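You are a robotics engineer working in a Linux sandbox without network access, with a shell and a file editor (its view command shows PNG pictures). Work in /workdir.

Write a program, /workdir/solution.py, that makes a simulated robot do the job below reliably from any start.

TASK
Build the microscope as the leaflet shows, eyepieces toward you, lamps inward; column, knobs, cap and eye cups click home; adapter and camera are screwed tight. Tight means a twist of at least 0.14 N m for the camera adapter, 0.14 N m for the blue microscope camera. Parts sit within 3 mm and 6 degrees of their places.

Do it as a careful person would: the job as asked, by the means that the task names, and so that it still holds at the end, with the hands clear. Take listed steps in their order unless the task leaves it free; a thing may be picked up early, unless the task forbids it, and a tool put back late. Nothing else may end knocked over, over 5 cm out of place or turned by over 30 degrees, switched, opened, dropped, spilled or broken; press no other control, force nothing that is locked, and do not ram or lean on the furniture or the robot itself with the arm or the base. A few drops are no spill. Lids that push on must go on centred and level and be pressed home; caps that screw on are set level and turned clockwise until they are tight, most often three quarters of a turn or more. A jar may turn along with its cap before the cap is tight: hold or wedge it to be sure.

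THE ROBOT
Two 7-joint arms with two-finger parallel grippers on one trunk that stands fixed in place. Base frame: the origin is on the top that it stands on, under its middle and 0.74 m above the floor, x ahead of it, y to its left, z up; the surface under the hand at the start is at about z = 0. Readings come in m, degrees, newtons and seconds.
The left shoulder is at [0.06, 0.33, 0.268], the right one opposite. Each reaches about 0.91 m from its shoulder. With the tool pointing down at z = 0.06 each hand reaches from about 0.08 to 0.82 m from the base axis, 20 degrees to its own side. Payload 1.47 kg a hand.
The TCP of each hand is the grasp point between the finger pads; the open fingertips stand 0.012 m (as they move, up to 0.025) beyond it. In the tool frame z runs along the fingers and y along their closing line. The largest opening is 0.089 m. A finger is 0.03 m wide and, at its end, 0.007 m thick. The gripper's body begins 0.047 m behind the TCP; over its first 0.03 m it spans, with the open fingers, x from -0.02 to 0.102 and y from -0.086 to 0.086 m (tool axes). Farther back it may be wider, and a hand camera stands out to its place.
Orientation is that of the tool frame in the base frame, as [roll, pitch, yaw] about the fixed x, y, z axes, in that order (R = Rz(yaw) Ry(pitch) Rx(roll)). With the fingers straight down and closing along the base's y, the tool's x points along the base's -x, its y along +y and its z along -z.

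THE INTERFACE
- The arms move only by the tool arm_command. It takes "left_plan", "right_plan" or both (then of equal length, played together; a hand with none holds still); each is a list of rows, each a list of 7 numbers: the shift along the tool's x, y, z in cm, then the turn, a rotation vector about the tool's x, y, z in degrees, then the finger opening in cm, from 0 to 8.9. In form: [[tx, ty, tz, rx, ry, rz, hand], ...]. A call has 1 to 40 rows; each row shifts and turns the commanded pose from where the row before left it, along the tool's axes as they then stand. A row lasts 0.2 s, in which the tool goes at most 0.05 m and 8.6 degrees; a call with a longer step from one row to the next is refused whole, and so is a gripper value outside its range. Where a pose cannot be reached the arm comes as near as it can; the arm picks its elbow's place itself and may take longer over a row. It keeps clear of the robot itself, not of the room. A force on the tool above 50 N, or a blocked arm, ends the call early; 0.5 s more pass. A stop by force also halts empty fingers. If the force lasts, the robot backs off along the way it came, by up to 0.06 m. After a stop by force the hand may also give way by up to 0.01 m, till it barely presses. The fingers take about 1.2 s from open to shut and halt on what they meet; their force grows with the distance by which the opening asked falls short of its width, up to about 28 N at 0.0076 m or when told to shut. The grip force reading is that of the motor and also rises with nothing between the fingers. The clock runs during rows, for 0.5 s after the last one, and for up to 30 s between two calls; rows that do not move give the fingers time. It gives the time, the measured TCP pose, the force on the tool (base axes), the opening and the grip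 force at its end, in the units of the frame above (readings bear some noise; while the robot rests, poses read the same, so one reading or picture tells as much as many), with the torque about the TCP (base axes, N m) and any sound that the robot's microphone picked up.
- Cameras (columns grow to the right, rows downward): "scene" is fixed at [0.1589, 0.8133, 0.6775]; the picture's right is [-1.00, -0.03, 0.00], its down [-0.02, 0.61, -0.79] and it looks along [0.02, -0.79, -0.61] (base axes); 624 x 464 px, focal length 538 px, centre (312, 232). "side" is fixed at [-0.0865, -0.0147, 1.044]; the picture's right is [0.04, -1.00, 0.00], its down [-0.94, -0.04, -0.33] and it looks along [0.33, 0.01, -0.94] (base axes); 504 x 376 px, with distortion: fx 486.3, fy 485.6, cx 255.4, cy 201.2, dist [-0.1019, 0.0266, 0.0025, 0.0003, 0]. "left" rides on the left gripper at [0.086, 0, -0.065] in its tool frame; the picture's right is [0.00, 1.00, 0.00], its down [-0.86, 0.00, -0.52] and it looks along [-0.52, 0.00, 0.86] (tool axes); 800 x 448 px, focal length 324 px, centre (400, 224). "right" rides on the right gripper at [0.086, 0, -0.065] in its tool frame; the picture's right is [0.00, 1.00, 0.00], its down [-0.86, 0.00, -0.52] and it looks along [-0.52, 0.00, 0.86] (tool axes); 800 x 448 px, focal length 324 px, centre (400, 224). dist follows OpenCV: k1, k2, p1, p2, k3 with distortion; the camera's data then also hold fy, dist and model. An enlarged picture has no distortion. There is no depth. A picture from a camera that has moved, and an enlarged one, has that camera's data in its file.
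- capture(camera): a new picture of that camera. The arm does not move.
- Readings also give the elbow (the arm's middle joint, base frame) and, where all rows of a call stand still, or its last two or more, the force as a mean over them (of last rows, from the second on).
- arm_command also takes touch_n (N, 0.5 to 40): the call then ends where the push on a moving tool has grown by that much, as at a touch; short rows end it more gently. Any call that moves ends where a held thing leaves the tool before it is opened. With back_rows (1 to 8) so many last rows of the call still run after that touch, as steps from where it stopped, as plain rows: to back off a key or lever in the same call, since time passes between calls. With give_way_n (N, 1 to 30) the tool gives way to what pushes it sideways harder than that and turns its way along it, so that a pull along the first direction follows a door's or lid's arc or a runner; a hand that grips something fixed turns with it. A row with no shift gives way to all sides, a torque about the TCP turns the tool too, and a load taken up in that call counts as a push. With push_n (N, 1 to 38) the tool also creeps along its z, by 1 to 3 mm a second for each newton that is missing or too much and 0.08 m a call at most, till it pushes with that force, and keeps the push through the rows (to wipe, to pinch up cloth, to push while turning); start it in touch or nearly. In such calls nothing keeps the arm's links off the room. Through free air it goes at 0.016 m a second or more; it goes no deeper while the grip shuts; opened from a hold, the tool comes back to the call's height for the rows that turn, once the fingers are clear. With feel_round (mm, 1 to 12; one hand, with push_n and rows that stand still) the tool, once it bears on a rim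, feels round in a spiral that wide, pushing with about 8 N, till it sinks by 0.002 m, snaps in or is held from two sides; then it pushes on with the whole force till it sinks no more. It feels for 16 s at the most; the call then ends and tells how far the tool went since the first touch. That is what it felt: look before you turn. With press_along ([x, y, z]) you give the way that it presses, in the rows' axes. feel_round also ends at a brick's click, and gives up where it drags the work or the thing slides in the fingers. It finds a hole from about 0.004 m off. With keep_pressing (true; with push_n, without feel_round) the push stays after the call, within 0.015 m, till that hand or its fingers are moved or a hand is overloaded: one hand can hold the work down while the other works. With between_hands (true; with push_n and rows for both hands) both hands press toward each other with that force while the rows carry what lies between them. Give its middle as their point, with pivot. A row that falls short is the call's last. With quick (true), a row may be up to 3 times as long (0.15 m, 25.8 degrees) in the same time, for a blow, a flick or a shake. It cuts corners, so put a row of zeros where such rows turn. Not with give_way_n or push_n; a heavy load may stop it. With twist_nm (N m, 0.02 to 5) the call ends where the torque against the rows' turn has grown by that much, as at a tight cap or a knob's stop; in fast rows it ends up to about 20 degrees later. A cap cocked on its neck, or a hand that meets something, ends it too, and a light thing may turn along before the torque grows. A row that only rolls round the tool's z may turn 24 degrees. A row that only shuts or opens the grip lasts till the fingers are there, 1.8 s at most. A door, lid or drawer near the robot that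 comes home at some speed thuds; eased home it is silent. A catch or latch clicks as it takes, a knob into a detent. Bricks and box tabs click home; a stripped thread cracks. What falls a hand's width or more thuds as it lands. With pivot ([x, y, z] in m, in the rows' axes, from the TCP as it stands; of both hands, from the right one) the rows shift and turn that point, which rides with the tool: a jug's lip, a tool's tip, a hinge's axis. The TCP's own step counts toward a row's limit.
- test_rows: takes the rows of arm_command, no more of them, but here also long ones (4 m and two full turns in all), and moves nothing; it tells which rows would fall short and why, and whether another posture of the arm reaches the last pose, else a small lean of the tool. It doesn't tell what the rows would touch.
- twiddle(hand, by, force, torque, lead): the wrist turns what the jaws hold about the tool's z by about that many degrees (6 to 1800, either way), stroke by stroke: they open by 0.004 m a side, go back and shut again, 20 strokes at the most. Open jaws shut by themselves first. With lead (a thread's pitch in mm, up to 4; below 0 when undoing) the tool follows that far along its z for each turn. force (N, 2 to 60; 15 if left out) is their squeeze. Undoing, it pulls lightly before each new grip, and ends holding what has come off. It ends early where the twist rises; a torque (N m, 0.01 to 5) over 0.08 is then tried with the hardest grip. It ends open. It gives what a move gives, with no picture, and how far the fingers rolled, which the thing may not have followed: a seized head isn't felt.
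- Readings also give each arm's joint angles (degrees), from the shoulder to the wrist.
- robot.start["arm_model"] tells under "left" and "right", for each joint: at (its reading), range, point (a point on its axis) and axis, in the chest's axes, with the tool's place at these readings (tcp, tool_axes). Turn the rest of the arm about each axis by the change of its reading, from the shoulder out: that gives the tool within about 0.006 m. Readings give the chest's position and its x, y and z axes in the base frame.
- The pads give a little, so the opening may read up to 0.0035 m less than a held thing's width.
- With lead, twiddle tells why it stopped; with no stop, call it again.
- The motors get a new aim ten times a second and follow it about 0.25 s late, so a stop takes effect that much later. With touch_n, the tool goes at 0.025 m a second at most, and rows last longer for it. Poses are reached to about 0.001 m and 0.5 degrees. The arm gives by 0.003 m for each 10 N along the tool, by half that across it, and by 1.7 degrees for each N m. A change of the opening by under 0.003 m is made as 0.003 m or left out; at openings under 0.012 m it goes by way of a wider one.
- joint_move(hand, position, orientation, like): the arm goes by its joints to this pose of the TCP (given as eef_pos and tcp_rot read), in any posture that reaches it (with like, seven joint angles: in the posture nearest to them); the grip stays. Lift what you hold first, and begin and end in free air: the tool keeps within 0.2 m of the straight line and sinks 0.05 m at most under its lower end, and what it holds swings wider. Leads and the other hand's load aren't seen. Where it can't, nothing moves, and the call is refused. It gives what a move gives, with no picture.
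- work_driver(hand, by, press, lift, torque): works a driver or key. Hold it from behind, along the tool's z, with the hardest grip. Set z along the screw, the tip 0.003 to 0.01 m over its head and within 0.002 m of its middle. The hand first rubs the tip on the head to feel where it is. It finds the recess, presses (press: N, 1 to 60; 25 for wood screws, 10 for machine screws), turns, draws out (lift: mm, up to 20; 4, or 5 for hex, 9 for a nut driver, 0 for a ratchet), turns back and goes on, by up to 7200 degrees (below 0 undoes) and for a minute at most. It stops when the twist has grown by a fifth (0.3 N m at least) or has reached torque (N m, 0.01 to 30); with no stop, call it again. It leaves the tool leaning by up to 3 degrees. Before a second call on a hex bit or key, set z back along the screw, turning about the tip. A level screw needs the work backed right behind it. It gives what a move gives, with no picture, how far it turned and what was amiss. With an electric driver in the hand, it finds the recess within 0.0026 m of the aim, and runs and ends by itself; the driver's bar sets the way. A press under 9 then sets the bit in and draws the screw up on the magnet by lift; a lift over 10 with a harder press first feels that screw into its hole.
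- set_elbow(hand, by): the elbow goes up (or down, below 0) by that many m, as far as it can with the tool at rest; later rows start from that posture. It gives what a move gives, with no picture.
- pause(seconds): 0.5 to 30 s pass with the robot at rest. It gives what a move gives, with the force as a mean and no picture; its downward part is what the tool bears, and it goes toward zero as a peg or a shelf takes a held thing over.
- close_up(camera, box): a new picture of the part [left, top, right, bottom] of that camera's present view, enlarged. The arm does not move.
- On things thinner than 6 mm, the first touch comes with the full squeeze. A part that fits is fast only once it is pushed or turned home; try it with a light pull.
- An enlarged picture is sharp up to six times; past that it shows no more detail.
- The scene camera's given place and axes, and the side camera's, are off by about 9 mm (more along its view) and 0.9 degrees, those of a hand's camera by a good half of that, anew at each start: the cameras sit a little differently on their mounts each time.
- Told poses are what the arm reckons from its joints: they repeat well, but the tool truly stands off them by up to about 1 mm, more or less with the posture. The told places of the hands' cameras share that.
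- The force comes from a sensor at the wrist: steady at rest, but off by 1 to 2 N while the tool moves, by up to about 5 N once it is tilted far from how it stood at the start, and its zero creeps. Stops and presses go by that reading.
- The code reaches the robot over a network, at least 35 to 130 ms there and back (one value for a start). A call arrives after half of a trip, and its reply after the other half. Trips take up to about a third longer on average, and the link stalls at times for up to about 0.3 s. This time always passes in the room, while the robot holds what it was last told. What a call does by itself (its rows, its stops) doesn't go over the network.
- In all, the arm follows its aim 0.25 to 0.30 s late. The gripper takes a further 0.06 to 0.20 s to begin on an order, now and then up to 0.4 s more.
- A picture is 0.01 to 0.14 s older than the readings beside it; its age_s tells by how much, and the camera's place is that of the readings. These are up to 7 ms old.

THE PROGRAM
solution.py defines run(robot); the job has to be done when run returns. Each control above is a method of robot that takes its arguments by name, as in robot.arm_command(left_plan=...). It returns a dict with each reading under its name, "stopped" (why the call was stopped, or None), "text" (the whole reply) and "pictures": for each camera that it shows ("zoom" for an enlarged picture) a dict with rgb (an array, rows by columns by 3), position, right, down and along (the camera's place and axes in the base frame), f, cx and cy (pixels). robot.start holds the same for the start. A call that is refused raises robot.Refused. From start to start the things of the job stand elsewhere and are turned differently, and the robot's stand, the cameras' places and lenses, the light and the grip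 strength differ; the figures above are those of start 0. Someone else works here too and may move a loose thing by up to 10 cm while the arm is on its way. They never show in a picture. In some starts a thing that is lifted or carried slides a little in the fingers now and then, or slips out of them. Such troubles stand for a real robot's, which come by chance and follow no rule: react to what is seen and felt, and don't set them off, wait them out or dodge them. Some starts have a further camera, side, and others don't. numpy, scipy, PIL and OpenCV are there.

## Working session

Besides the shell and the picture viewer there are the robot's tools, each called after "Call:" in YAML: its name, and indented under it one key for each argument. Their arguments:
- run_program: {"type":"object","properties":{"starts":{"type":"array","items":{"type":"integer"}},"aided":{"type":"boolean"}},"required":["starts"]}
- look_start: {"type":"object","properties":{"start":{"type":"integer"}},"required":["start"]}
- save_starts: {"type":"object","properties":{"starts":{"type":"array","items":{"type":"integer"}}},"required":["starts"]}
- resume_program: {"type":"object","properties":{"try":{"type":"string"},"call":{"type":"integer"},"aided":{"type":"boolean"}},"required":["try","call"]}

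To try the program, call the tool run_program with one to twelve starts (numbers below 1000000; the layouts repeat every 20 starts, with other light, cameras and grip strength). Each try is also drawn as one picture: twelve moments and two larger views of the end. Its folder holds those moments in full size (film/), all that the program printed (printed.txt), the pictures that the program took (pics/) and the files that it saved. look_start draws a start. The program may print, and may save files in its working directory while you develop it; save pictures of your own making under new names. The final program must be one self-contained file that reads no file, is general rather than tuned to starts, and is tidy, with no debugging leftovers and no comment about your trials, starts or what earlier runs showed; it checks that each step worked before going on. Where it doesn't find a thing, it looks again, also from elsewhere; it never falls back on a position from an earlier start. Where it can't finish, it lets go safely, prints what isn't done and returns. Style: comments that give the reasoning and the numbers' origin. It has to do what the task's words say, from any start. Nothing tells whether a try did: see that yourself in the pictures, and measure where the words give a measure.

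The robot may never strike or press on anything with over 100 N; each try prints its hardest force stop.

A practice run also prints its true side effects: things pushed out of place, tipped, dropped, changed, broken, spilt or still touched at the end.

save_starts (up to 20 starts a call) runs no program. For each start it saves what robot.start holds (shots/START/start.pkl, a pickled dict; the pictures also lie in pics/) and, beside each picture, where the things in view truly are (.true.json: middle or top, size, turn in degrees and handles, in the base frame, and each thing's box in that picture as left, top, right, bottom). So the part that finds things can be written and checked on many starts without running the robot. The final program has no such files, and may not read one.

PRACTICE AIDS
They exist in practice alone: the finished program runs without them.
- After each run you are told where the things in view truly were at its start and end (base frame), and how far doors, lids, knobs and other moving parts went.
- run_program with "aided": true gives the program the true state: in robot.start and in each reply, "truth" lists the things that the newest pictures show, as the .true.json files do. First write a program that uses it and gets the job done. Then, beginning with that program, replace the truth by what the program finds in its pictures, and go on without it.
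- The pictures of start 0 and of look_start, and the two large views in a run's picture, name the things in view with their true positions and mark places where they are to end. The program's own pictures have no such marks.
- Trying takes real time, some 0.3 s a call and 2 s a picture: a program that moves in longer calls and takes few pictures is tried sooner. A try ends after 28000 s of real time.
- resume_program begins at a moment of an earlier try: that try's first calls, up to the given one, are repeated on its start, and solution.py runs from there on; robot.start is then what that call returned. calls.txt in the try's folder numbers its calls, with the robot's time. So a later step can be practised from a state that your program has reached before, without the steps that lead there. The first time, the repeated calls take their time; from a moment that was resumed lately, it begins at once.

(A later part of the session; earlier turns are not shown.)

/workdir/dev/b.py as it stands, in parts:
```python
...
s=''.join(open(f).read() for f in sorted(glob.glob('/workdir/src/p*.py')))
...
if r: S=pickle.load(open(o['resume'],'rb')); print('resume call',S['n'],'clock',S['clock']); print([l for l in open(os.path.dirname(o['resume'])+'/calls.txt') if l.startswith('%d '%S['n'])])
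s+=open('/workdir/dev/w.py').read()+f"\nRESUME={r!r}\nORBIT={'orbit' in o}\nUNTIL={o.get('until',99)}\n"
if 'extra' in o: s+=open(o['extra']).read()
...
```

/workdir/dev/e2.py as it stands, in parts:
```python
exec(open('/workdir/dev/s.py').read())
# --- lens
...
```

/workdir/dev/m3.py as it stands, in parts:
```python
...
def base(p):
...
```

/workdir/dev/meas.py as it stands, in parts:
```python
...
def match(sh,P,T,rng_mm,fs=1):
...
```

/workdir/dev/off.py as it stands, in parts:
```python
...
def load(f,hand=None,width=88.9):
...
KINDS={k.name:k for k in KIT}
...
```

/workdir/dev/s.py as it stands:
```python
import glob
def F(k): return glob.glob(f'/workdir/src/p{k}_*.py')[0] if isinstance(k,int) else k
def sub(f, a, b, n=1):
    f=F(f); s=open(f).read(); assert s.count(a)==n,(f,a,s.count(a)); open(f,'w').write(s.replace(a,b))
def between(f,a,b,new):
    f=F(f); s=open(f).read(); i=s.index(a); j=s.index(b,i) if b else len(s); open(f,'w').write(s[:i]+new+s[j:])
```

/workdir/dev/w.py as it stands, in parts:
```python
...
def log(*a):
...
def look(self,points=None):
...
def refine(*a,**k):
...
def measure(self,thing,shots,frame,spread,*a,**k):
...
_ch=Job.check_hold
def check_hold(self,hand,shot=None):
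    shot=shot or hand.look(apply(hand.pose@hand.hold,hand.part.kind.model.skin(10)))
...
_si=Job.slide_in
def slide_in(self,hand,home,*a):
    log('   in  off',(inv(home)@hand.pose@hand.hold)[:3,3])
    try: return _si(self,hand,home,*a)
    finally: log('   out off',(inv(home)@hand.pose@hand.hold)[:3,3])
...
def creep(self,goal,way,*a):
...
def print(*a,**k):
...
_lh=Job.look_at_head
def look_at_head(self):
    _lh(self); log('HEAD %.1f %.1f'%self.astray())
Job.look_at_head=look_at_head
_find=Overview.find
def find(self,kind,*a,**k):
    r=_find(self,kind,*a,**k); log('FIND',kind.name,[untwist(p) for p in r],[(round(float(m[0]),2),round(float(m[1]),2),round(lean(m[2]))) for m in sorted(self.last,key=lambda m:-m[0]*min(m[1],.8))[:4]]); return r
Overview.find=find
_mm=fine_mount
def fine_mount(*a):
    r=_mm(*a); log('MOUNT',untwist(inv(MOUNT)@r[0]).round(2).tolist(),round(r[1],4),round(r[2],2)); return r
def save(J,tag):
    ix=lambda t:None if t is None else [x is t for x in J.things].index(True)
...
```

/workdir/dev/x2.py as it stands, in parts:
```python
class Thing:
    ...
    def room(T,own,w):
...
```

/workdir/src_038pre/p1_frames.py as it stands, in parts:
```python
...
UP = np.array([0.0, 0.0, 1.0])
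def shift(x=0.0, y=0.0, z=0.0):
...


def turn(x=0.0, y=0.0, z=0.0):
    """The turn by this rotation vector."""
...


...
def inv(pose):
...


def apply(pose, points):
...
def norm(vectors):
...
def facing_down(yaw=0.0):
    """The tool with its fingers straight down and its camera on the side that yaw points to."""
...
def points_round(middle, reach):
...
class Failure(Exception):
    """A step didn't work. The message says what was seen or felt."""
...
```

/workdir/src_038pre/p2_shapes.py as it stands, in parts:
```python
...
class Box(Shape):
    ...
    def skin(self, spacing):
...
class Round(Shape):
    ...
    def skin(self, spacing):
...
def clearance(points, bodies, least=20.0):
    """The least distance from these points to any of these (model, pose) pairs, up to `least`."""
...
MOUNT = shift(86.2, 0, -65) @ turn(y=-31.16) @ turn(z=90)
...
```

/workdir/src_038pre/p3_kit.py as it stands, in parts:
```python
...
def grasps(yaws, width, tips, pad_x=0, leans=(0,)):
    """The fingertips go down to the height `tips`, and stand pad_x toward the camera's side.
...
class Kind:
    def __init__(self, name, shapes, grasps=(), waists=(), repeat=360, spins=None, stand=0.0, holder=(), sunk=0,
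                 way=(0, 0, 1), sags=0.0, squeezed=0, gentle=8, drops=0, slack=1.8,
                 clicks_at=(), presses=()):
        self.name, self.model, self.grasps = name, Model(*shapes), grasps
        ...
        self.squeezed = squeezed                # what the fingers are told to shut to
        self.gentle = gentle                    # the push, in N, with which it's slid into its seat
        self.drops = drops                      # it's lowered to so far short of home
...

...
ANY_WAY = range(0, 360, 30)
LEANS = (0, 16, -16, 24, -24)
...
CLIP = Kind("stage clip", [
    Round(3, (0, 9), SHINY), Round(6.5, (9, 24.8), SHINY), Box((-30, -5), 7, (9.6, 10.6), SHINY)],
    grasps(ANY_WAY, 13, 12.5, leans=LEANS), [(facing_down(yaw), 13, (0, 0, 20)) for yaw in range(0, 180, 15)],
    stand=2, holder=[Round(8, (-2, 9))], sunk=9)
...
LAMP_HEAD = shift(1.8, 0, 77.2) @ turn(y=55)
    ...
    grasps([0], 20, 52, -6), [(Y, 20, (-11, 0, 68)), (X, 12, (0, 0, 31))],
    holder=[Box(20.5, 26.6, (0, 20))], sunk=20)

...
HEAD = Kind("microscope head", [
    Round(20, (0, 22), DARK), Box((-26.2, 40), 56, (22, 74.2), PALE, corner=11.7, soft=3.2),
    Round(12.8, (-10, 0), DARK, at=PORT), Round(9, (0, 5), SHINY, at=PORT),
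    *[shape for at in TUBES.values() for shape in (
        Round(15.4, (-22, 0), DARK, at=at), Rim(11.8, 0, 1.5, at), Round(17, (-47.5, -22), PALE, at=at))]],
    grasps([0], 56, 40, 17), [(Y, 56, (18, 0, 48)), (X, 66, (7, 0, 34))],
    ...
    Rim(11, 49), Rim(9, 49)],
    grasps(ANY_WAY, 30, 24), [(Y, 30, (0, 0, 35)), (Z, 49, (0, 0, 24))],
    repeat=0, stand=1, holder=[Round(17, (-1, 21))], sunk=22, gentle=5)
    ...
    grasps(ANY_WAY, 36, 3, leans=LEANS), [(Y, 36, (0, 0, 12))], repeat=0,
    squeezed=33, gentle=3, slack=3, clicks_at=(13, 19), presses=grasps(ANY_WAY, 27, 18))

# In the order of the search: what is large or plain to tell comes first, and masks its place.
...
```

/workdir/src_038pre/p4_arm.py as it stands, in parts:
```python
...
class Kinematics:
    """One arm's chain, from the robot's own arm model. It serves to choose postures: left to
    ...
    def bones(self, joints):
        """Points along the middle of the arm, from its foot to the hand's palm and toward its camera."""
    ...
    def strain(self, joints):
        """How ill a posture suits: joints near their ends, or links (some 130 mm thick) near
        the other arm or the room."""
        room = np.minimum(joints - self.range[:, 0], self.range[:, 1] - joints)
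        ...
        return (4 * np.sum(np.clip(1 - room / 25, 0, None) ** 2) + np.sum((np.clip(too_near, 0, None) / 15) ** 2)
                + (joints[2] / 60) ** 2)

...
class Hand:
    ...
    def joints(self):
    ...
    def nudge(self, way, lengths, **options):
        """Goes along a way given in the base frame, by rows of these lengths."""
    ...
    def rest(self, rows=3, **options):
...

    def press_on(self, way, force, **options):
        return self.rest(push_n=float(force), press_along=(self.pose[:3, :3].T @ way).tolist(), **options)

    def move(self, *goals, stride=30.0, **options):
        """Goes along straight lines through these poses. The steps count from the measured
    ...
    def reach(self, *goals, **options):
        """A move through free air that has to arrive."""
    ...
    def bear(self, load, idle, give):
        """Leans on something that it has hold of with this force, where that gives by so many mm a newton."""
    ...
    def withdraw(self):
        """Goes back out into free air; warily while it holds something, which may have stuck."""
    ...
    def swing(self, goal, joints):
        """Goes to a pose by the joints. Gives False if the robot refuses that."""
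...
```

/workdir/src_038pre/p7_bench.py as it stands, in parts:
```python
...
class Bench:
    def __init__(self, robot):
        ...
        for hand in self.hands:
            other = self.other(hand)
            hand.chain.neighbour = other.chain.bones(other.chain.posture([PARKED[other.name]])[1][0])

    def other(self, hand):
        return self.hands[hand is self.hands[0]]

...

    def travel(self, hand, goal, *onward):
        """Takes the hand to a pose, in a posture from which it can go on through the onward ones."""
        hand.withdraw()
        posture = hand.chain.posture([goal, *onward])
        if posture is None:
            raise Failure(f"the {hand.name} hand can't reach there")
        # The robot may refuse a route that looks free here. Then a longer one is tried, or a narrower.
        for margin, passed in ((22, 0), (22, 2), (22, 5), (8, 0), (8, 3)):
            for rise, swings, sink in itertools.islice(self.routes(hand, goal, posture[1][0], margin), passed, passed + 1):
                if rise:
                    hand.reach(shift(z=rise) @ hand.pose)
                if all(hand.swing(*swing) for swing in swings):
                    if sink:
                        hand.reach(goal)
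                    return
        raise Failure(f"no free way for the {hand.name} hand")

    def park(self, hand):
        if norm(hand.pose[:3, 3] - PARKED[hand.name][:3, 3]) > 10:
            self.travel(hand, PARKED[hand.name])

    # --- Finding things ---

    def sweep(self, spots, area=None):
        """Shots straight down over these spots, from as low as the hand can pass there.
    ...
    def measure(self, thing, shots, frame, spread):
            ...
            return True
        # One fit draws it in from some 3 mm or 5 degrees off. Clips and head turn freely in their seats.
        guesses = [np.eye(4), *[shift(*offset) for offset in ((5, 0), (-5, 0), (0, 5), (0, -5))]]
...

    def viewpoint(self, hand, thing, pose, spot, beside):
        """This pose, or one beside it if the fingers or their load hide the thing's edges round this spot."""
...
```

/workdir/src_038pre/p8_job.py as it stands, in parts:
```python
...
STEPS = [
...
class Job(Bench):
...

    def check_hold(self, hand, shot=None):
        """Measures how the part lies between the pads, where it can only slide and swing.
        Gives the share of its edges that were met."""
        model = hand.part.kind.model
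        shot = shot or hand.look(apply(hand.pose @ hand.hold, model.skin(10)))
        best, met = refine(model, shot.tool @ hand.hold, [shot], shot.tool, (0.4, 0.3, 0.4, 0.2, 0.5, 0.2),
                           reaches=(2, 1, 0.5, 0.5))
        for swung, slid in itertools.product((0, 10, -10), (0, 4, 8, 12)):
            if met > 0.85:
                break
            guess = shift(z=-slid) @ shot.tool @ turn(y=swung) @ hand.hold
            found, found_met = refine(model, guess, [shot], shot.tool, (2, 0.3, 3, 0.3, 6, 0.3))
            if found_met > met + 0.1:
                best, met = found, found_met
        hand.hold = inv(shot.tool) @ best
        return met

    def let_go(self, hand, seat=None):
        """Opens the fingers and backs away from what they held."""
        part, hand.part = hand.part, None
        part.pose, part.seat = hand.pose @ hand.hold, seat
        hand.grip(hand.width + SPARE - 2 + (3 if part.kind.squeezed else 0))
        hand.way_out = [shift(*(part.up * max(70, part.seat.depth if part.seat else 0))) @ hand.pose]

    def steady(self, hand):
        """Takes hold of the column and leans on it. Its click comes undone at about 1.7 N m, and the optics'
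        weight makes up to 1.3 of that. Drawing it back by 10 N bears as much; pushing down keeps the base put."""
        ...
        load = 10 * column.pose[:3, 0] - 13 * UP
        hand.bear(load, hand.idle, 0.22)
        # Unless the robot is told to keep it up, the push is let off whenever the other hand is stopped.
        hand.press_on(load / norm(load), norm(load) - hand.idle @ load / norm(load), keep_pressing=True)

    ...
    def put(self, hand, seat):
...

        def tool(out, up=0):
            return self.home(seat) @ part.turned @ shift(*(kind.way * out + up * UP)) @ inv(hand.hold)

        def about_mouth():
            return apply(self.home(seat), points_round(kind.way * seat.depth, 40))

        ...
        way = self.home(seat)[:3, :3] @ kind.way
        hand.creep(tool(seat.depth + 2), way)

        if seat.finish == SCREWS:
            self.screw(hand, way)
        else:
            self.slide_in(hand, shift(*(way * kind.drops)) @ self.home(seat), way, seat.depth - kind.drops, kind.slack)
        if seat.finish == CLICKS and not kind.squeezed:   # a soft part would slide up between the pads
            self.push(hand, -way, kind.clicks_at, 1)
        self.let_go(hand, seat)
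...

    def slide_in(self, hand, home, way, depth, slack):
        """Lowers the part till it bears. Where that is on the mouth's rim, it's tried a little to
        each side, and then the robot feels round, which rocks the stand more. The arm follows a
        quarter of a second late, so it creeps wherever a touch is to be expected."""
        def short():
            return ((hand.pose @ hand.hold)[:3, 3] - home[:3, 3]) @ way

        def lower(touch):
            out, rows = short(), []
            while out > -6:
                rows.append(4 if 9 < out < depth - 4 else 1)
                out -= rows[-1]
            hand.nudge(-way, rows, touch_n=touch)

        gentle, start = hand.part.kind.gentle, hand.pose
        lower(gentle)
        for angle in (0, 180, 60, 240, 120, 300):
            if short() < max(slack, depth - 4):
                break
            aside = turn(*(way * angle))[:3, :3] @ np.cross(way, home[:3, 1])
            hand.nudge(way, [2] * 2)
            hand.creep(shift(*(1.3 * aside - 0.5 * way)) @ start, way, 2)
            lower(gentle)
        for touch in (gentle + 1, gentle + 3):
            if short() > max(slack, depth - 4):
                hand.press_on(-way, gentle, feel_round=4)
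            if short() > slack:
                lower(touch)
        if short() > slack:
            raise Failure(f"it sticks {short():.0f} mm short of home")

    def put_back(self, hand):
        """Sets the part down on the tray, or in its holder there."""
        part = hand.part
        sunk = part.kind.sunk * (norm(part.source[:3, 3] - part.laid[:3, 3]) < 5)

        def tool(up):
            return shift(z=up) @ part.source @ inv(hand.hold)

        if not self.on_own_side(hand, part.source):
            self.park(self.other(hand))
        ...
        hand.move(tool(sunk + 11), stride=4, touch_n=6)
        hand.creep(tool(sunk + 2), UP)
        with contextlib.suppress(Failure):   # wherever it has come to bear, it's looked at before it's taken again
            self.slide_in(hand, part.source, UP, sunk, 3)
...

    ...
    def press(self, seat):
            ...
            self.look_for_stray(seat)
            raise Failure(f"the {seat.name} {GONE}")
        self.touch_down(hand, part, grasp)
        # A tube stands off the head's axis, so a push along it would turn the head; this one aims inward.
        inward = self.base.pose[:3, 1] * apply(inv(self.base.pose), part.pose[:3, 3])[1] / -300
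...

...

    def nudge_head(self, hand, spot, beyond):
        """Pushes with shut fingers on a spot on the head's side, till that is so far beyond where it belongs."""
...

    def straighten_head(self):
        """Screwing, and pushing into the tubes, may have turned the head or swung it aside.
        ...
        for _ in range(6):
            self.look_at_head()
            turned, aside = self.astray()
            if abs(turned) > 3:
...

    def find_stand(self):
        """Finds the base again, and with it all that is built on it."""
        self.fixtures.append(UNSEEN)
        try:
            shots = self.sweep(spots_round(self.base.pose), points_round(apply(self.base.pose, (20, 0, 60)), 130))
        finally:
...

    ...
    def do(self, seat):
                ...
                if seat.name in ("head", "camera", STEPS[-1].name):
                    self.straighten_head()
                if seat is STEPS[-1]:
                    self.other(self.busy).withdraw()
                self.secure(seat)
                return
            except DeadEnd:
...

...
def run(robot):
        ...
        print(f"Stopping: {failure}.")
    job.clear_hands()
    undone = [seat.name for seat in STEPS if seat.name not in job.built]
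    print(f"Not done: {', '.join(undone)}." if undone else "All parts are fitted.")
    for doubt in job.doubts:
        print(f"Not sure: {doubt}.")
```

```bash
cd /workdir; awk '$1>=960 && $1<=1026' runs/037_start2/log.txt | cut -c1-170 | grep -v "CREEP\|SEE\|HOLD" | tail -48
```

```text
973    l 3  t1832 p [132.3 119.3 319.8] y1 F [-0.3 -0.2 -0.5] M [0.04, -0.02, 0.04] w30.0   S[ 10   1 -14] 
974    l 17 {'touch_n': 6} t1836 p [172.2 120.1 265.2] y2 F [ 0.  -0.4 -0.8] M [0.07, -0.04, 0.05] w30.0   S[ 10   1 -14] 
976    l 5 {'touch_n': 5} t1840 p [176.5 119.8 260.1] y2 F [-0.3 -0.2 -0.5] M [0.04, -0.03, 0.03] w30.0   S[ 10   1 -14] 
981    in  off [-0.4  0.2 24. ]
982    l 27 {'touch_n': 5} t1852 p [194.5 120.7 233.4] y2 F [ 0.  -0.3 -0.9] M [0.05, -0.04, 0.04] w30.0   S[ 10   1 -13] ['TOUCH']
982    out off [-0.6  0.4 -0.2]
983    l 1  t1853 p [194.4 120.7 233.4] y2 F [-0.1 -0.2 -0.5] M [0.04, -0.06, 0.03] w41.4   S[ 10   1 -14] 
984    l 5  t1854 p [153.3 119.8 290.2] y2 F [-0.1 -0.3 -0.1] M [0.05, -0.02, 0.05] w41.4   S[ 10   1 -13] 
985 FIT None [-0.4  0.1  0.8  0.3 -0.2  0.6] head 1.3 0.2
985 ===== 16 right eyepiece real 3535
985 CHOSE left lean 0/36 w 30 yaw 0 to 1 0.6s
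986    r 3  t1857 p [374.5  72.  173.5] y-90 F [-7.6  1.2  9.6] M [0.11, 0.2, 0.0] w20.0    
987    r 3  t1858 p [374.4  72.  173.5] y-90 F [-5.2  2.4  6.7] M [0.15, 0.15, 0.05] w20.0    
988    r 3  t1859 p [374.4  72.1 173.5] y-90 F [-5.1  1.1  5.2] M [0.19, 0.12, 0.08] w20.0    
989    r 3  t1861 p [374.4  72.  173.5] y-90 F [-2.5  2.5  2.2] M [0.23, 0.08, 0.11] w20.0    
990    r 3  t1862 p [374.3  72.1 173.5] y-90 F [-1.1  1.8  3. ] M [0.21, 0.07, 0.17] w20.0    
991    r 3  t1863 p [374.2  72.1 173.5] y-90 F [-1.   1.9  3.1] M [0.19, 0.07, 0.17] w20.0    
992    r 3  t1864 p [374.2  72.1 173.5] y-90 F [-0.3  2.7  0.9] M [0.21, 0.02, 0.15] w20.0    
993    r 3  t1865 p [374.2  72.1 173.6] y-90 F [-0.4  0.1  0.6] M [0.2, 0.02, 0.15] w20.0    
994    r 1  t1866 p [374.1  72.2 173.6] y-91 F [-0.4 -0.4  0.4] M [0.0, 0.05, -0.01] w39.6    ['heard: pop']
995    r 4  t1868 p [372.5  18.8 187.7] y-88 F [-0.5 -0.3  0.4] M [0.0, 0.05, -0.02] w39.6    
996    r swing  t1871 p [ 429.6 -360.8  400.6] y0 F [0.1 0.  0.9] M [-0.02, 0.03, 0.02] w39.6 q [ -2 -19  -2 108  -1  92  -4]  
997    l 1  t1872 p [153.5 119.8 289.9] y2 F [ 0.  -0.2  0. ] M [0.05, 0.0, 0.04] w44.8    
998    l swing  t1874 p [176.4 -48.1 287.9] y-3 F [ 0.  -0.4 -0.2] M [0.09, -0.04, 0.06] w44.8 q [ 85 -14   4 125 -29  77  96]  
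999    l swing  t1876 p [ 198.5 -215.7  119.8] y-0 F [-0.3 -0.1 -0.3] M [0.01, -0.08, 0.02] w44.8 q [ 58  26  20 103 -10  54  83]  
1001    l 16 {'touch_n': 6} t1880 p [ 198.5 -213.7   51.3] y-0 F [-0.4 -0.3  0. ] M [0.04, -0.07, 0.03] w44.8    
1003    l 3  t1882 p [ 197.3 -213.8   50.5] y0 F [ 0.  -0.4 -0.2] M [0.04, -0.02, 0.02] w44.8    
1004    l 1  t1883 p [ 197.3 -213.8   50.5] y0 F [ 0.1 -0.3 -0.1] M [0.02, -0.01, 0.02] w30.0    
1005    l 9 {'touch_n': 25} t1885 p [ 197.5 -213.8   78.4] y0 F [-0.1 -0.5 -0.9] M [0.06, -0.05, 0.02] w30.0    
1006    l 4  t1888 p [ 196.9 -214.2  118.2] y0 F [ 0.  -0.1 -0.8] M [0.01, -0.01, 0.02] w30.0    
1007    l swing  t1889 p [164.6 -77.4 322. ] y-5 F [ 0.  -0.4 -0.9] M [0.07, -0.03, 0.03] w30.0 q [ 75 -11  12 115 -21  79  87]  
1008    l swing  t1890 p [132.6  58.9 321.7] y1 F [ 0.  -0.3 -0.8] M [0.05, -0.03, 0.04] w30.0 q [100 -39   4 141 -33  88 107]  ['LIKE [105. -39.   0. 140. -35.  90. 109.
1009    r 1  t1891 p [ 429.6 -360.   400.2] y0 F [ 0.2 -0.1  0.8] M [0.0, 0.05, 0.02] w39.6    
1010    r swing  t1893 p [ 400.8 -170.9  400.4] y-10 F [ 0.1 -0.3  0.7] M [-0.05, 0.02, 0.01] w39.6 q [ -1 -15  -3 115  46 100  18]  
1011    r swing  t1895 p [372.2  19.  188.1] y-90 F [-0.4 -0.2  0.5] M [-0.02, 0.06, -0.01] w39.6 q [ 13  -1  12 149 105  64  32]  ['LIKE [ 26.  -1.   0. 149. 105.  63.  
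1013    r 14 {'touch_n': 4} t1899 p [375.2  71.9 173.9] y-90 F [-0.4 -0.3  0.5] M [-0.01, 0.05, -0.01] w39.6    
1014    r 1  t1900 p [371.9  72.4 173.6] y-88 F [-5.4 -1.5  1.4] M [0.01, -0.13, 0.13] w20.0    
1015    r 3  t1901 p [372.8  72.4 173.5] y-89 F [-6.2 -1.8  4. ] M [-0.02, -0.01, 0.14] w20.0    
1016    r 3  t1902 p [373.3  72.5 173.5] y-89 F [-7.3 -2.5  6.5] M [-0.04, 0.08, 0.12] w20.0    
1017    r 3  t1903 p [373.6  72.6 173.6] y-89 F [-7.7 -3.1  8.6] M [-0.05, 0.14, 0.11] w20.0    
1018    r 3  t1905 p [373.9  72.4 173.5] y-89 F [-7.8 -2.1 10.2] M [-0.04, 0.21, 0.1] w20.0    
1019    r 3  t1906 p [374.5  72.2 173.4] y-90 F [-9.5 -3.1 12.9] M [0.0, 0.32, 0.09] w20.0    
1020    r 3  t1907 p [374.6  72.  173.3] y-90 F [-8.3 -1.3 12. ] M [0.08, 0.33, 0.08] w20.0    
1021    r 3  t1908 p [374.6  71.9 173.3] y-90 F [-8.3 -1.5 12.1] M [0.09, 0.33, 0.09] w20.0    
1022    r 3  t1909 p [374.8  71.8 173.2] y-90 F [-9.7 -1.7 12.7] M [0.12, 0.36, 0.05] w20.0    
1023    r 3 {'push_n': 16.993299632783835, 'keep_pressing': True} t1910 p [374.9  71.8 173.2] y-90 F [-10.6  -2.2  14.9] M [0.1, 0.39, 0.05] w20.0 q [ 17   7  16 142 111 
1025    r 3  t1913 p [374.6  71.7 173.2] y-90 F [-7.7 -0.4 10. ] M [0.16, 0.33, 0.13] w20.0    
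1026    r 3  t1914 p [374.3  71.6 173.3] y-90 F [-7.1  0.4  7.9] M [0.19, 0.26, 0.12] w20.0    
```

```bash
cd /workdir; cat > dev/t_bones.py <<'EOF'
exec(open('/workdir/dev/off.py').read())
import re
def chain(run,name):
    S=pickle.load(open(f'/workdir/runs/{run}/state_0.pkl','rb'))['static']
    ch=shift(*(1000*np.array(S['chest position']))); return Kinematics(S['arm_model'][name],ch)
for run in sys.argv[1:]:
    C={h[0]:chain(run,h) for h in('left','right')}; M=pickle.load(open(f'/workdir/runs/{run}/meta.pkl','rb')); last={}
    for l in open(f'/workdir/runs/{run}/log.txt'):
        m=re.match(r'(\d+)\s+([lr]) (swing|\d+).* q \[([-\d ]+)\]',l)
        if not m: continue
        n,h=int(m[1]),m[2]; q=np.array(m[4].split(),float); ms=[v for k,v in M.items() if k<=n]
        if not ms: continue
        th=[(KINDS[k].model,p,k) for k,p in ms[-1]['things'] if p[2,3]>100]
        if th and m[3]=='swing':
            qs=np.linspace(last.get(h,q),q,8); B=np.vstack([C[h].bones(a)[8:32] for a in qs])
            d=min((clearance(B,[t[:2]],300),t[2]) for t in th)
            if d[0]<130: print(run,n,h,q,round(d[0]),d[1],ms[-1]['step'])
        last[h]=q
EOF
python3 dev/t_bones.py 037_start2 037_start12 | cut -c1-150
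```

```text
037_start2 645 r [ 57.   7.   6. 100. -15. 101. 154.] 96 column cap right lamp
037_start2 947 l [ 35. -13.   0. 116.  34.  88.  82.] 108 column cap camera
037_start12 772 l [ 30. -17.   3. 115.  12. 110.  72.] 109 microscope camera left eye cup
037_start12 865 l [ 34. -16.   2. 113.  15. 107. -42.] 107 microscope camera right eye cup
```

```bash
cd /workdir; cat > dev/e3.py <<'EOF'
exec(open('/workdir/dev/s.py').read())
# --- kit ---
sub(3,'''                 way=(0, 0, 1), sags=0.0, squeezed=0, gentle=8, drops=0, slack=1.8,
                 clicks_at=(), presses=()):''','''                 way=(0, 0, 1), sags=0.0, squeezed=0, rolls=None, gentle=8, drops=0, slack=1.8,
                 clicks_at=(), presses=()):''')
sub(3,'''        self.gentle = gentle  ''','''        self.rolls = rolls                      # the frame of a round piece that may roll between the pads
        self.gentle = gentle  ''')
sub(3,'''    holder=[Box(20.5, 26.6, (0, 20))], sunk=20)''','''    holder=[Box(20.5, 26.6, (0, 20))], sunk=20, rolls=LAMP_HEAD @ shift(z=-13))''')
sub(3,'''    grasps(ANY_WAY, 30, 24), [(Y, 30''','''    grasps(ANY_WAY, 30, 24, leans=LEANS), [(Y, 30''')
sub(3,'''    squeezed=33, gentle=3, slack=3, clicks_at=(13, 19), presses=grasps(ANY_WAY, 27, 18))''',
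'''    squeezed=33, gentle=3, slack=3, clicks_at=(13, 19),
    presses=[press for pad_x, tilt in ((0, 0), (13, 24), (-13, -24)) for press in grasps(ANY_WAY, 27, 18, pad_x, [tilt])])''')

# --- arm ---
sub(4,'''        """How ill a posture suits: joints near their ends, or links (some 130 mm thick) near
        the other arm or the room."""''','''        """How ill a posture suits: joints near their ends, links (some 130 mm thick) near the
        other arm or the room, or an upper arm that leans far back, from where swings are refused."""''')
sub(4,'''                + (joints[2] / 60) ** 2)''','''                + (joints[2] / 60) ** 2 + (min(0, joints[1] + 55) / 8) ** 2)''')

# --- bench ---
between(7,'''    def travel(self''','''    def park(self''','''    def travel(self, hand, goal, *onward):
        """Takes the hand to a pose, in a posture from which it can go on through the onward ones;
        by way of where it parks, if there's no other way."""
        def goes(*poses):
            posture = hand.chain.posture(poses)
            if posture is None:
                raise Failure(f"the {hand.name} hand can't reach there")
            # The robot may refuse a route that looks free here. Then a longer one is tried, or a narrower.
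            for margin, passed in ((22, 0), (22, 2), (22, 5), (8, 0), (8, 3)):
                routes = self.routes(hand, poses[0], posture[1][0], margin)
                for rise, swings, sink in itertools.islice(routes, passed, passed + 1):
                    if rise:
                        hand.reach(shift(z=rise) @ hand.pose)
                    if all(hand.swing(*swing) for swing in swings):
                        if sink:
                            hand.reach(poses[0])
                        return True
            return False

        hand.withdraw()
        if not (goes(goal, *onward) or goes(PARKED[hand.name]) and goes(goal, *onward)):
            raise Failure(f"no free way for the {hand.name} hand")

''')
between(7,'''        # One fit draws it in''','''    def viewpoint''','''        start = thing.pose

        def fitted(pose):
            return refine(thing.kind.model, pose, shots, pose @ inv(start) @ frame, spread, self.bodies(thing))

        # One fit draws it in from some 3 mm or 3 degrees off. Clips and head turn freely in their seats.
        guesses = [shift(*offset) @ start for offset in ((5, 0), (-5, 0), (0, 5), (0, -5))]
        if thing.kind in (CLIP, HEAD):
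            guesses += [start @ turn(z=angle * sense) for angle in range(5, 40, 5) for sense in (1, -1)]
        best, met = fitted(start)
        for guess in [*guesses, None]:   # the best of them is taken further in the end
            if met < 0.85:
                pose, pose_met = fitted(best if guess is None else guess)
                if pose_met > met + 0.05:
                    best, met = pose, pose_met
        if met > SURE:
            self.place(thing, best)
        return met > SURE

''')

# --- job ---
between(8,'''    def check_hold(self''','''    def let_go''','''    def check_hold(self, hand, shot=None):
        """Measures how the part lies between the pads. There it can only slide and swing, and roll by
        some 4 degrees if it's held by a round piece. Gives the share of its edges that were met."""
        kind = hand.part.kind
        shot = shot or hand.look(apply(hand.pose @ hand.hold, kind.model.skin(10)))
        frame, roll = shot.tool, 0.2
        if kind.rolls is not None:
            piece = hand.hold @ kind.rolls
            frame, roll = frame @ shift(*piece[:3, 3]) @ turn(y=np.degrees(np.arctan2(piece[0, 2], piece[2, 2]))), 4

        def fitted(pose, spread, **options):
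            return refine(kind.model, pose, [shot], frame, (*spread, roll), self.bodies(), **options)

        rolled = [frame @ turn(z=angle) @ inv(frame) @ shot.tool @ hand.hold for angle in (0, 4, -4) if abs(angle) <= roll]
        best, met = max((fitted(pose, (0.4, 0.3, 0.4, 0.2, 0.5), reaches=(2, 1, 0.5, 0.5)) for pose in rolled),
                        key=lambda found: found[1])
        hold = inv(shot.tool) @ best
        for swung, slid in itertools.product((0, 10, -10), (0, 4, 8, 12, -4)):
            if met < 0.85:
                pose, pose_met = fitted(shift(z=-slid) @ shot.tool @ turn(y=swung) @ hold, (2, 0.3, 3, 0.3, 6))
                if pose_met > met + 0.1:
                    best, met = pose, pose_met
        hand.hold = inv(shot.tool) @ best
        return met

''')
sub(8,'''        hand.bear(load, hand.idle, 0.22)
        # Unless''','''        if self.link.sounds[-1:] == ["pop"]:   # if that was the column, it clicks home again at 17 to 20 N
            hand.bear(load - 10 * UP, hand.idle, 0.22)
        hand.bear(load, hand.idle, 0.22)
        # Unless''')
sub(8,'''        def tool(out, up=0):
            return self.home(seat) @ part.turned @ shift(*(kind.way * out + up * UP)) @ inv(hand.hold)
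''','''        def inside():   # a part that sags would jam, so it goes in tipped the other way
            return self.home(seat) @ part.turned @ turn(y=1.5 * kind.sags)

        def tool(out, up=0):
            return shift(*(self.home(seat)[:3, :3] @ part.turned[:3, :3] @ (kind.way * out + up * UP))) @ inside() @ inv(hand.hold)
''')
sub(8,'''        other = self.other(hand)
        if not other.steadying:
            self.park(other)
        # The steep''','''        other = self.other(hand)
        self.square_up()
        if not other.steadying:
            self.park(other)
        # The steep''')
between(8,'''        hand.creep(tool(seat.depth + 2), way)
''','''        if seat.finish == CLICKS and''','''        if seat.finish == SCREWS:
            hand.creep(tool(seat.depth + 2), way)
            self.screw(hand, way)
        else:
            self.slide_in(hand, shift(*(way * kind.drops)) @ inside(), way, seat.depth - kind.drops, kind.slack)
''')
between(8,'''    def slide_in(self''','''    def put_back''','''    def slide_in(self, hand, home, way, depth, slack):
        """Slides the part to this pose, from over a mouth that lies `depth` out along the way. The arm
        follows a quarter of a second late, so it creeps wherever a touch is to be expected."""
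        gentle = hand.part.kind.gentle

        def off():
            return (hand.pose @ hand.hold)[:3, 3] - home[:3, 3]

        def over_mouth(gap, aside=0):
            return shift(*((depth + gap) * way + aside)) @ home @ inv(hand.hold)

        def on_rim():
            return off() @ way > max(slack, depth - 4)

        def arrived():
            return -5 < off() @ way < slack and norm(np.cross(off(), way)) < 7

        def lower(touch):
            out, rows = off() @ way, []
            while out > -6:
                rows.append(4 if 9 < out < depth - 4 else 1)
                out -= rows[-1]
            hand.nudge(-way, rows, touch_n=touch)

        hand.creep(over_mouth(2), way)
        lower(gentle)
        if on_rim():   # it may have shifted between the pads
            hand.nudge(way, [3] * 3)
            self.check_hold(hand)
            hand.reach(over_mouth(10), stride=3)
            hand.creep(over_mouth(2), way)
            lower(gentle)
        for angle in (0, 180, 60, 240, 120, 300):
            if on_rim():   # it's tried a little to each side
                hand.nudge(way, [2] * 2)
                hand.creep(over_mouth(1.5, apply(turn(*(way * angle)), 1.3 * np.cross(way, home[:3, 1]))), way, 2)
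                lower(gentle)
        if on_rim():   # then the robot feels round, which rocks the stand more
            hand.press_on(-way, gentle, feel_round=4)
            lower(gentle)
        for tilt in (0, 1.4, -2.8, 1.4):
            if not arrived():
                self.check_hold(hand)
            if off() @ way > slack and not on_rim():   # it jams if it's cocked, so it's rocked under a light push
                pivot = hand.pose @ shift(*hand.hold[:3, 3])
                if tilt:
                    hand.move(pivot @ turn(y=tilt) @ inv(pivot) @ hand.pose, stride=0.5, **hand.pushing(-way, gentle / 2))
                lower(gentle + 1)
        if not arrived():
            raise Failure(f"it ends {norm(off()):.0f} mm from home")

''')
sub(8,'''        hand.creep(tool(sunk + 2), UP)
''','')
sub(8,'''            hand.press_on(-way, gentle, feel_round=4)''','''            hand.rest(feel_round=4, **hand.pushing(-way, gentle))''')
sub(8,'''        hand.press_on(load / norm(load), norm(load) - hand.idle @ load / norm(load), keep_pressing=True)''',
'''        hand.rest(keep_pressing=True, **hand.pushing(load / norm(load), norm(load) - hand.idle @ load / norm(load)))''')
sub(4,'''    def press_on(self, way, force, **options):
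        return self.rest(push_n=float(force), press_along=(self.pose[:3, :3].T @ way).tolist(), **options)
''','''    def pushing(self, way, force):
        """The options that keep up a push along a way given in the base frame."""
        return {"push_n": float(force), "press_along": (self.pose[:3, :3].T @ way).tolist()}
''')
sub(8,'''            raise Failure(f"the {seat.name} {GONE}")
        self.touch_down''','''            raise Failure(f"the {seat.name} {GONE}")
        self.barred.append((hand, grasp.tool.tobytes()))
        self.touch_down''')
between(8,'''    def look_at_head(self''','''    def nudge_head''','''    def look_at_head(self):
        """Measures the head against the base, in one picture from in front and above. Gives whether it's there."""
        hand, head = self.busy, self.built["head"]
        poses = {yaw: self.base.pose @ shift(-10, 0, 340) @ facing_down(180 + yaw) for yaw in (0, 30, -30, 60, -60)}
        yaw = min(poses, key=lambda yaw: (hand.chain.posture([poses[yaw]]) or [np.inf])[0] + abs(yaw) / 30)
        self.travel(hand, poses[yaw])
        shots = [hand.look([*apply(head.pose, HEAD.model.skin(20)), *apply(self.base.pose, points_round(UP, 80))])]
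        self.measure(self.base, shots, self.base.pose, (1, 1, 0.3, 0.01, 0.01, 0.3))
        return self.measure(head, shots, head.pose, (1.5, 1.5, 0.7, 0.1, 0.1, 3))

''')
sub(8,'''    def straighten_head(self):''','''    def straighten_head(self, seat):''')
sub(8,'''            self.look_at_head()
            turned, aside''','''            if seat is STEPS[-1]:   # in the end it has to stand so with the hands off
                self.other(self.busy).withdraw()
            self.secure(seat)
            self.find_stand()
            turned, aside''')
sub(8,'''        """Finds the base again, and with it all that is built on it."""
''','''        """Finds the base again, and with it all that is built on it."""
        if "head" in self.built and self.look_at_head():
            return
''')
sub(8,'''                    self.straighten_head()
                if seat is STEPS[-1]:
                    self.other(self.busy).withdraw()
                self.secure(seat)
                return''','''                    self.straighten_head(seat)
                return''')
sub(8,'''    job.clear_hands()
''','''    job.clear_hands()
    if job.unclicked() > 0:
        job.doubts.append("something was heard to come undone in the end")
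''')
sub('/workdir/dev/w.py','''    _lh(self); log('HEAD %.1f %.1f'%self.astray())''','''    r=_lh(self); log('HEAD %.1f %.1f'%self.astray(),r); return r''')
sub('/workdir/dev/w.py','''    log('   in  off',(inv(home)@hand.pose@hand.hold)[:3,3])
''','''    log('   in  off',(inv(home)@hand.pose@hand.hold)[:3,3])
''')
EOF
python3 dev/e3.py && python3 dev/b.py && cat dev/mock.py dev/mk.sh
```

```text
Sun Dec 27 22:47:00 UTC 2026
"""kinematic mock: runs the job's motion logic with perfect vision"""
import sys,os,pickle
os.makedirs('/tmp/mock'+sys.argv[1],exist_ok=True); os.chdir('/tmp/mock'+sys.argv[1])
exec(open('/workdir/solution.py').read())
st=int(sys.argv[1]); start=pickle.load(open(f'/workdir/shots/{st}/start.pkl','rb'))
import json
class R:
    class Refused(Exception): pass
    def __init__(s):
        s.start=start; s.r={k:v for k,v in start.items() if k!='pictures'}; s.T={}
    def H(s,n): return [h for h in D.job.hands if h.name==n][0]
    def set(s,n,T,q):
        s.r[n+'_eef_pos']=(T[:3,3]/1000).tolist(); s.r[n+'_tcp_rot']=Rotation.from_matrix(T[:3,:3]).as_euler('xyz',degrees=True).tolist(); s.r[n+'_joint angles']=q.tolist()
    def out(s,dt,**k): s.r['clock']+=dt; return {**s.r,'stopped':None,'text':'','heard':None,**k}
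    def joint_move(s,hand,position,orientation,like):
        T=shift(*(1000*np.array(position))); T[:3,:3]=Rotation.from_euler('xyz',orientation,degrees=True).as_matrix(); s.set(hand,T,np.array(like)); return s.out(3.5)
    def arm_command(s,**a):
        k={}; n=0
        for h in D.job.hands:
            rows=a.get(h.name+'_plan')
            if not rows: continue
            T=h.pose; q=h.joints; n=len(rows); seat=[x for x in STEPS if x.name==D.step]
            for r in rows:
                assert norm(r[:3])<=5 and (norm(r[3:6])<=8.6 or (norm(r[:5])==0 and abs(r[5])<=24)),r
                T2=T@twist(np.r_[np.array(r[:3])*10,r[3:6]])
                if h.part and seat and a.get('touch_n'):
                    Hm=D.job.home(seat[0]); p=(inv(Hm)@T2@h.hold)[:3,3]
                    if norm(p)<10 and p@seat[0].kind.way<seat[0].kind.drops-.3: k['stopped']='touch'; k['heard']='snap' if seat[0].finish==CLICKS and D.job.unclicked()==0 else None; break
                T=T2; q2=h.chain.solve(T,q)
                if q2 is None: log('MOCK unreachable',q); 
                else: q=q2
            if a.get('twist_nm'): s.tw=getattr(s,'tw',0)+1; k['stopped']='twist' if s.tw%2==0 else None
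            s.set(h.name,T,q); w=rows[-1][6]*10
            if w in(0,33) and getattr(s,'gw',0): w=s.gw
            s.r[h.name+'_gripper_width']=w/1000
        return s.out(1+.2*n,**k)
rob=R()
class FS:
    n=0
    def __init__(s,h): s.tool=h.pose
Hand.look=lambda h,points=None: FS(h)
Bench.measure=lambda *a,**k: True
Job.check_hold=lambda *a: 1
refine=lambda m,p,*a,**k:(p,1)
_st=Job.steady
def sty(self,h):
    g=getattr(rob,'gw',0); rob.gw=20; _st(self,h); rob.gw=g
Job.steady=sty
Job.screw=lambda *a: 0
_c2=Job.choose
def ch(self,*a):
    r=_c2(self,*a); rob.gw=r[2].width; return r
Job.choose=ch
_pk=Job.press_knobs
def pk(self): rob.gw=0; self.link.sounds+=['snap']*2; _pk(self)
Job.press_knobs=pk
Hand.bear=lambda *a:0
Hand.press_on=lambda *a,**k:0
def survey(J):
    J.sweep(SWEEP); J.base.pose=shift(260,90,24); J.fixtures.append((LEAFLET,shift(460)))
    global fine_mount
    fine_mount=lambda *a:(MOUNT,1)
    for h in J.hands[::-1]: J.calibrate(h)
    J.fixtures=[b for b in J.fixtures if b is not UNSEEN]
    P={0:[(403.7,314,0),(391,-178,0),(381,-56,0),(199,269,0),(370,402,0),(338,-263,0),(272,239,0),(348,223,7),(315,-82,0),(209,-272,0),(266,-288,0)],
       1:[(403.7,314,0),(391,-178,0),(381,-49,0),(211,249,0),(370,402,0),(362,-266,71),(283,239,15),(364,222,-2),(313,-47,0),(217,-287,0),(297,-283,0)],
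       2:[(403.7,314,0),(391,-178,0),(387,-62,0),(221,289,0),(370,402,0),(334,-291,-2),(268,243,-3),(351,241,14),(316,-74,0),(198,-292,0),(269,-292,0)],
       3:[(403.7,314,0),(391,-178,0),(391,-73,0),(204,264,0),(370,402,0),(337,-274,17),(309,235,167),(376,232,169),(314,-83,0),(199,-293,0),(261,-280,0)],
       8:[(403.7,314,0),(391,-178,0),(388,-77,0),(211,249,0),(370,402,0),(389,-281,-3),(297,225,5),(374,245,22),(320,-74,0),(201,-278,0),(291,-287,0)]}[st]
    P=P[:9]+[(272,-148,90),(272,-214,90),(198,-148,0),(198,-214,0)]+P[9:]+[(190,-78,90),(256,-61,-90),(215,335,0),(215,390,0)]
    for t,p in zip(J.things[1:],P): t.pose=shift(p[0],p[1],t.kind.stand)@turn(z=p[2])
    for t in J.things: t.laid=t.pose
    if st==2: J.things[4].laid=shift(199,250,4)
    J.fixtures+=[(t.kind.holder,t.pose) for t in J.things if t.kind.holder]
Job.survey=survey
run(rob); print(rob.r['clock'],D.n)
for s in "$@"; do (python3 /workdir/dev/mock.py $s > /tmp/mk$s.txt 2>&1; grep -v "^[0-9]* *[lr] [0-9s]" /tmp/mock$s/log.txt | grep -v " out \| in  off\|CREEP\|FIT None" | cut -c1-200 | awk '/=====/{printf "| %s %s: ",$4,$5; next}/CHOSE/{printf "%s L%s y%s>%s %s ",$3,$5,$9,$11,$12;next}{print}' >> /tmp/mk$s.txt) & done; wait; for s in "$@"; do cat /tmp/mk$s.txt; echo; done
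```

```bash
cd /workdir; cat > dev/e4.py <<'EOF'
exec(open('/workdir/dev/s.py').read())
between(8,'''        def inside():''','''        def about_mouth''','''        def held(out, up=0):   # a part that sags would jam, so it goes in tipped the other way
            return self.home(seat) @ part.turned @ shift(*(kind.way * out + up * UP)) @ turn(y=1.5 * kind.sags)

        def tool(out, up=0):
            return held(out, up) @ inv(hand.hold)

''')
sub(8,'''shift(*(way * kind.drops)) @ inside(), way''','''held(kind.drops), way''')
sub(8,'''                if pose_met > met + 0.1:
                    best, met = pose, pose_met
        hand.hold''','''                if pose_met > max(met, SURE) + 0.1:
                    best, met = pose, pose_met
        hand.hold''')
M='/workdir/dev/mock.py'
sub(M,'fine_mount=lambda *a:(MOUNT,1)','fine_mount=lambda *a:(MOUNT,1,1)')
sub(M,'J.calibrate(h)','J.calibrate(h,[])')
sub(M,'Hand.press_on=lambda *a,**k:0\n','')
EOF
python3 dev/e4.py && python3 dev/b.py && bash dev/mk.sh 0 2; cat dev/mc.py | head -70
```

```text
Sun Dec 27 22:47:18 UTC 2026
done ['snap', 'snap', 'snap', 'snap', 'snap', 'snap'] []
1046.9999999999986 425
| stage plate: left L22/22 y-150>-150 3.7s | right clip: left L24/24 y30>-5 7.1s | left clip: left L24/24 y-0>35 1.7s | column real: left L0/0 y0>0 0.2s | spacer real: left L29/29 y-90>-90 0.4s | focus arm: left L0/0 y180>180 0.2s | left knob: left L0/1 y-90>90 0.2s | right knob: left L0/1 y90>-90 0.1s | column cap: left L0/0 y97>90 0.1s | left lamp: right L0/0 y90>90 0.2s | right lamp: right L0/0 y90>-90 0.1s | objective real: right L0/1 y30>-0 0.4s | head real: right L0/1 y0>0 0.1s 299 HEAD 0.0 0.0 True
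| camera adapter: right L0/1 y180>-150 1.2s | camera real: right L0/1 y90>180 0.5s 337 HEAD 0.0 0.0 True
| left eyepiece: right L24/19 y30>-27 6.6s | right eyepiece: right L24/12 y30>-0 2.6s | left eye: right L24/19 y-0>-27 5.7s | right eye: right L24/12 y-0>-0 4.7s 422 HEAD 0.0 0.0 True
425 PRINT done ['snap', 'snap', 'snap', 'snap', 'snap', 'snap'] []
425 PRINT 1046.9999999999986 425

done ['snap', 'snap', 'snap', 'snap', 'snap', 'snap'] []
1083.2999999999986 437
| stage plate: right L0/0 y-30>-30 0.7s left L22/22 y-30>-30 2.6s | right clip: left L24/24 y30>-5 5.8s | left clip: left L24/24 y-0>35 1.2s | column real: left L0/0 y0>0 0.1s | spacer real: left L29/29 y-93>-90 0.2s | focus arm: left L0/0 y180>180 0.1s | left knob: left L0/1 y-90>90 0.2s | right knob: left L0/1 y90>-90 0.1s | column cap: left L0/0 y14>0 0.4s | left lamp: right L0/0 y90>90 0.2s | right lamp: right L0/0 y90>-90 0.1s | objective real: right L0/1 y30>-0 0.8s | head real: right L0/1 y0>0 0.2s 309 HEAD 0.0 0.0 True
| camera adapter: right L0/1 y180>-150 1.7s | camera real: right L0/1 y-92>180 0.5s 348 HEAD 0.0 0.0 True
| left eyepiece: right L24/19 y30>-27 9.9s | right eyepiece: right L24/12 y30>-0 3.9s | left eye: right L16/31 y-0>-56 9.1s | right eye: right L24/12 y-0>-0 3.6s 434 HEAD 0.0 0.0 True
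437 PRINT done ['snap', 'snap', 'snap', 'snap', 'snap', 'snap'] []
437 PRINT 1083.2999999999986 437

"""mc.py seed n [step...] : does the planner find a way to stand a dropped part up?"""
import sys,os,pickle,time,glob
src=open('/workdir/dev/mock.py').read()
ARGS=sys.argv[1:]; sys.argv=[0,'0']
exec(src[:src.index('run(rob)')].replace('/workdir/solution.py','/tmp/mc/sol.py'))
from scipy.optimize import minimize
log=lambda *a:None
Job.choose=_choose
rng=np.random.default_rng(int(ARGS[0]))
def stable(kind):
    skin=kind.model.skin(3); c=kind.model.middle.copy()
    if kind is CLIP: c=np.array([-1.,0,15])
    if kind is KNOB: c=np.array([8.,0,0])
    if kind is ARM: c=np.array([-40.,0,26])
    if kind is HEAD: c=np.array([-3.,0,48])
    d=rng.normal(size=3)+np.array([0,0,-.5]); d/=norm(d)
    h=lambda d:((skin-c)@d).max()
    for s in [.1]*150+[.02]*150:
        e=d+s*rng.normal(size=3); e/=norm(e)
        if h(e)<h(d): d=e
    T=np.eye(4); T[:3,:3]=Rotation.align_vectors([[0,0,-1]],[d])[0].as_matrix()
    if kind in(PLATE,SPACER,COLUMN) and T[2,2]<-.5: T=T@turn(x=180)
    if kind.repeat==0 or kind is KNOB: T=min((T@(turn(x=a) if kind is KNOB else turn(z=a)) for a in range(360)),key=lambda T:abs(T[2,1]))
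    T=turn(z=rng.uniform(0,360))@T@shift(*-c); return shift(z=-apply(T,skin)[:,2].min())@T
def scene(i):
    global st
    st=int(rng.choice([0,1,3,8])); D.job=J=Job(rob); J.sweep=lambda *a:[]; J.calibrate=lambda *a:0; J.survey()
    for seat in STEPS[:i+1]:
        part=[t for t in J.things if t.kind is seat.kind and t.parent is None][0]
        if seat is STEPS[i]: break
        part.pose=J.seated(seat); part.seat=seat; part.parent=J.built[seat.on]; J.built[seat.name]=part
    a,b=apply(part.laid,part.kind.model.middle)[:2],J.home(seat)[:2,3]; skin=part.kind.model.skin(5); part.pose=None
    while 1:
        xy=a+rng.uniform(0,.9)*(b-a)+rng.normal(size=2)*30; on=170<xy[0]<400 and 5<xy[1]<175
        P=shift(*xy,24.2 if on else 4)@stable(part.kind)
        if clearance(apply(P,skin),J.bodies())>0.1: break
    if rng.random()<.4 and not on:
        w=turn(z=rng.uniform(0,360))[:3,0]
        for _ in range(40):
            if clearance(apply(shift(*w)@P,skin),J.bodies())<.3: break
            P=shift(*w)@P
    part.pose=part.kind.righted(P); return J,part,on
if __name__=='__main__':
  steps=[int(x) for x in ARGS[2:]] or [0,1,3,4,5,6,8,9,11,12,13,14,15,17]
  for i in steps:
    out=[]; t=time.time()
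    for k in range(int(ARGS[1])):
        J,part,on=scene(i); moves=[]
        def pick(hand,p,g): moves.append('%s%d'%(hand.name[0],180-lean(p.pose@g.tool)))
        def put_back(hand): part.pose=part.kind.righted(part.source); moves.append('>%d '%lean(part.pose))
        J.pick,J.put_back=pick,put_back
        def shove(p,_s=J.shove):
            J.come_over=lambda *a:True; J.touch_down=lambda *a:0; Hand.move=lambda *a,**k:0; Hand.withdraw=lambda *a:0; _s(p); moves.append('S ')
        J.shove=shove; l=lean(part.pose); p0=apply(part.pose,part.kind.model.middle)
        try: J.take(STEPS[i]); ok=True
        except Failure as e: ok=False
        out.append(('' if ok else 'FAIL(%d,%d)'%tuple(p0[:2]))+'%d%s:'%(l,'b'*int(on))+''.join(moves))
    _print(STEPS[i].name,' | '.join(out),'%.0fs'%(time.time()-t),flush=True)
```

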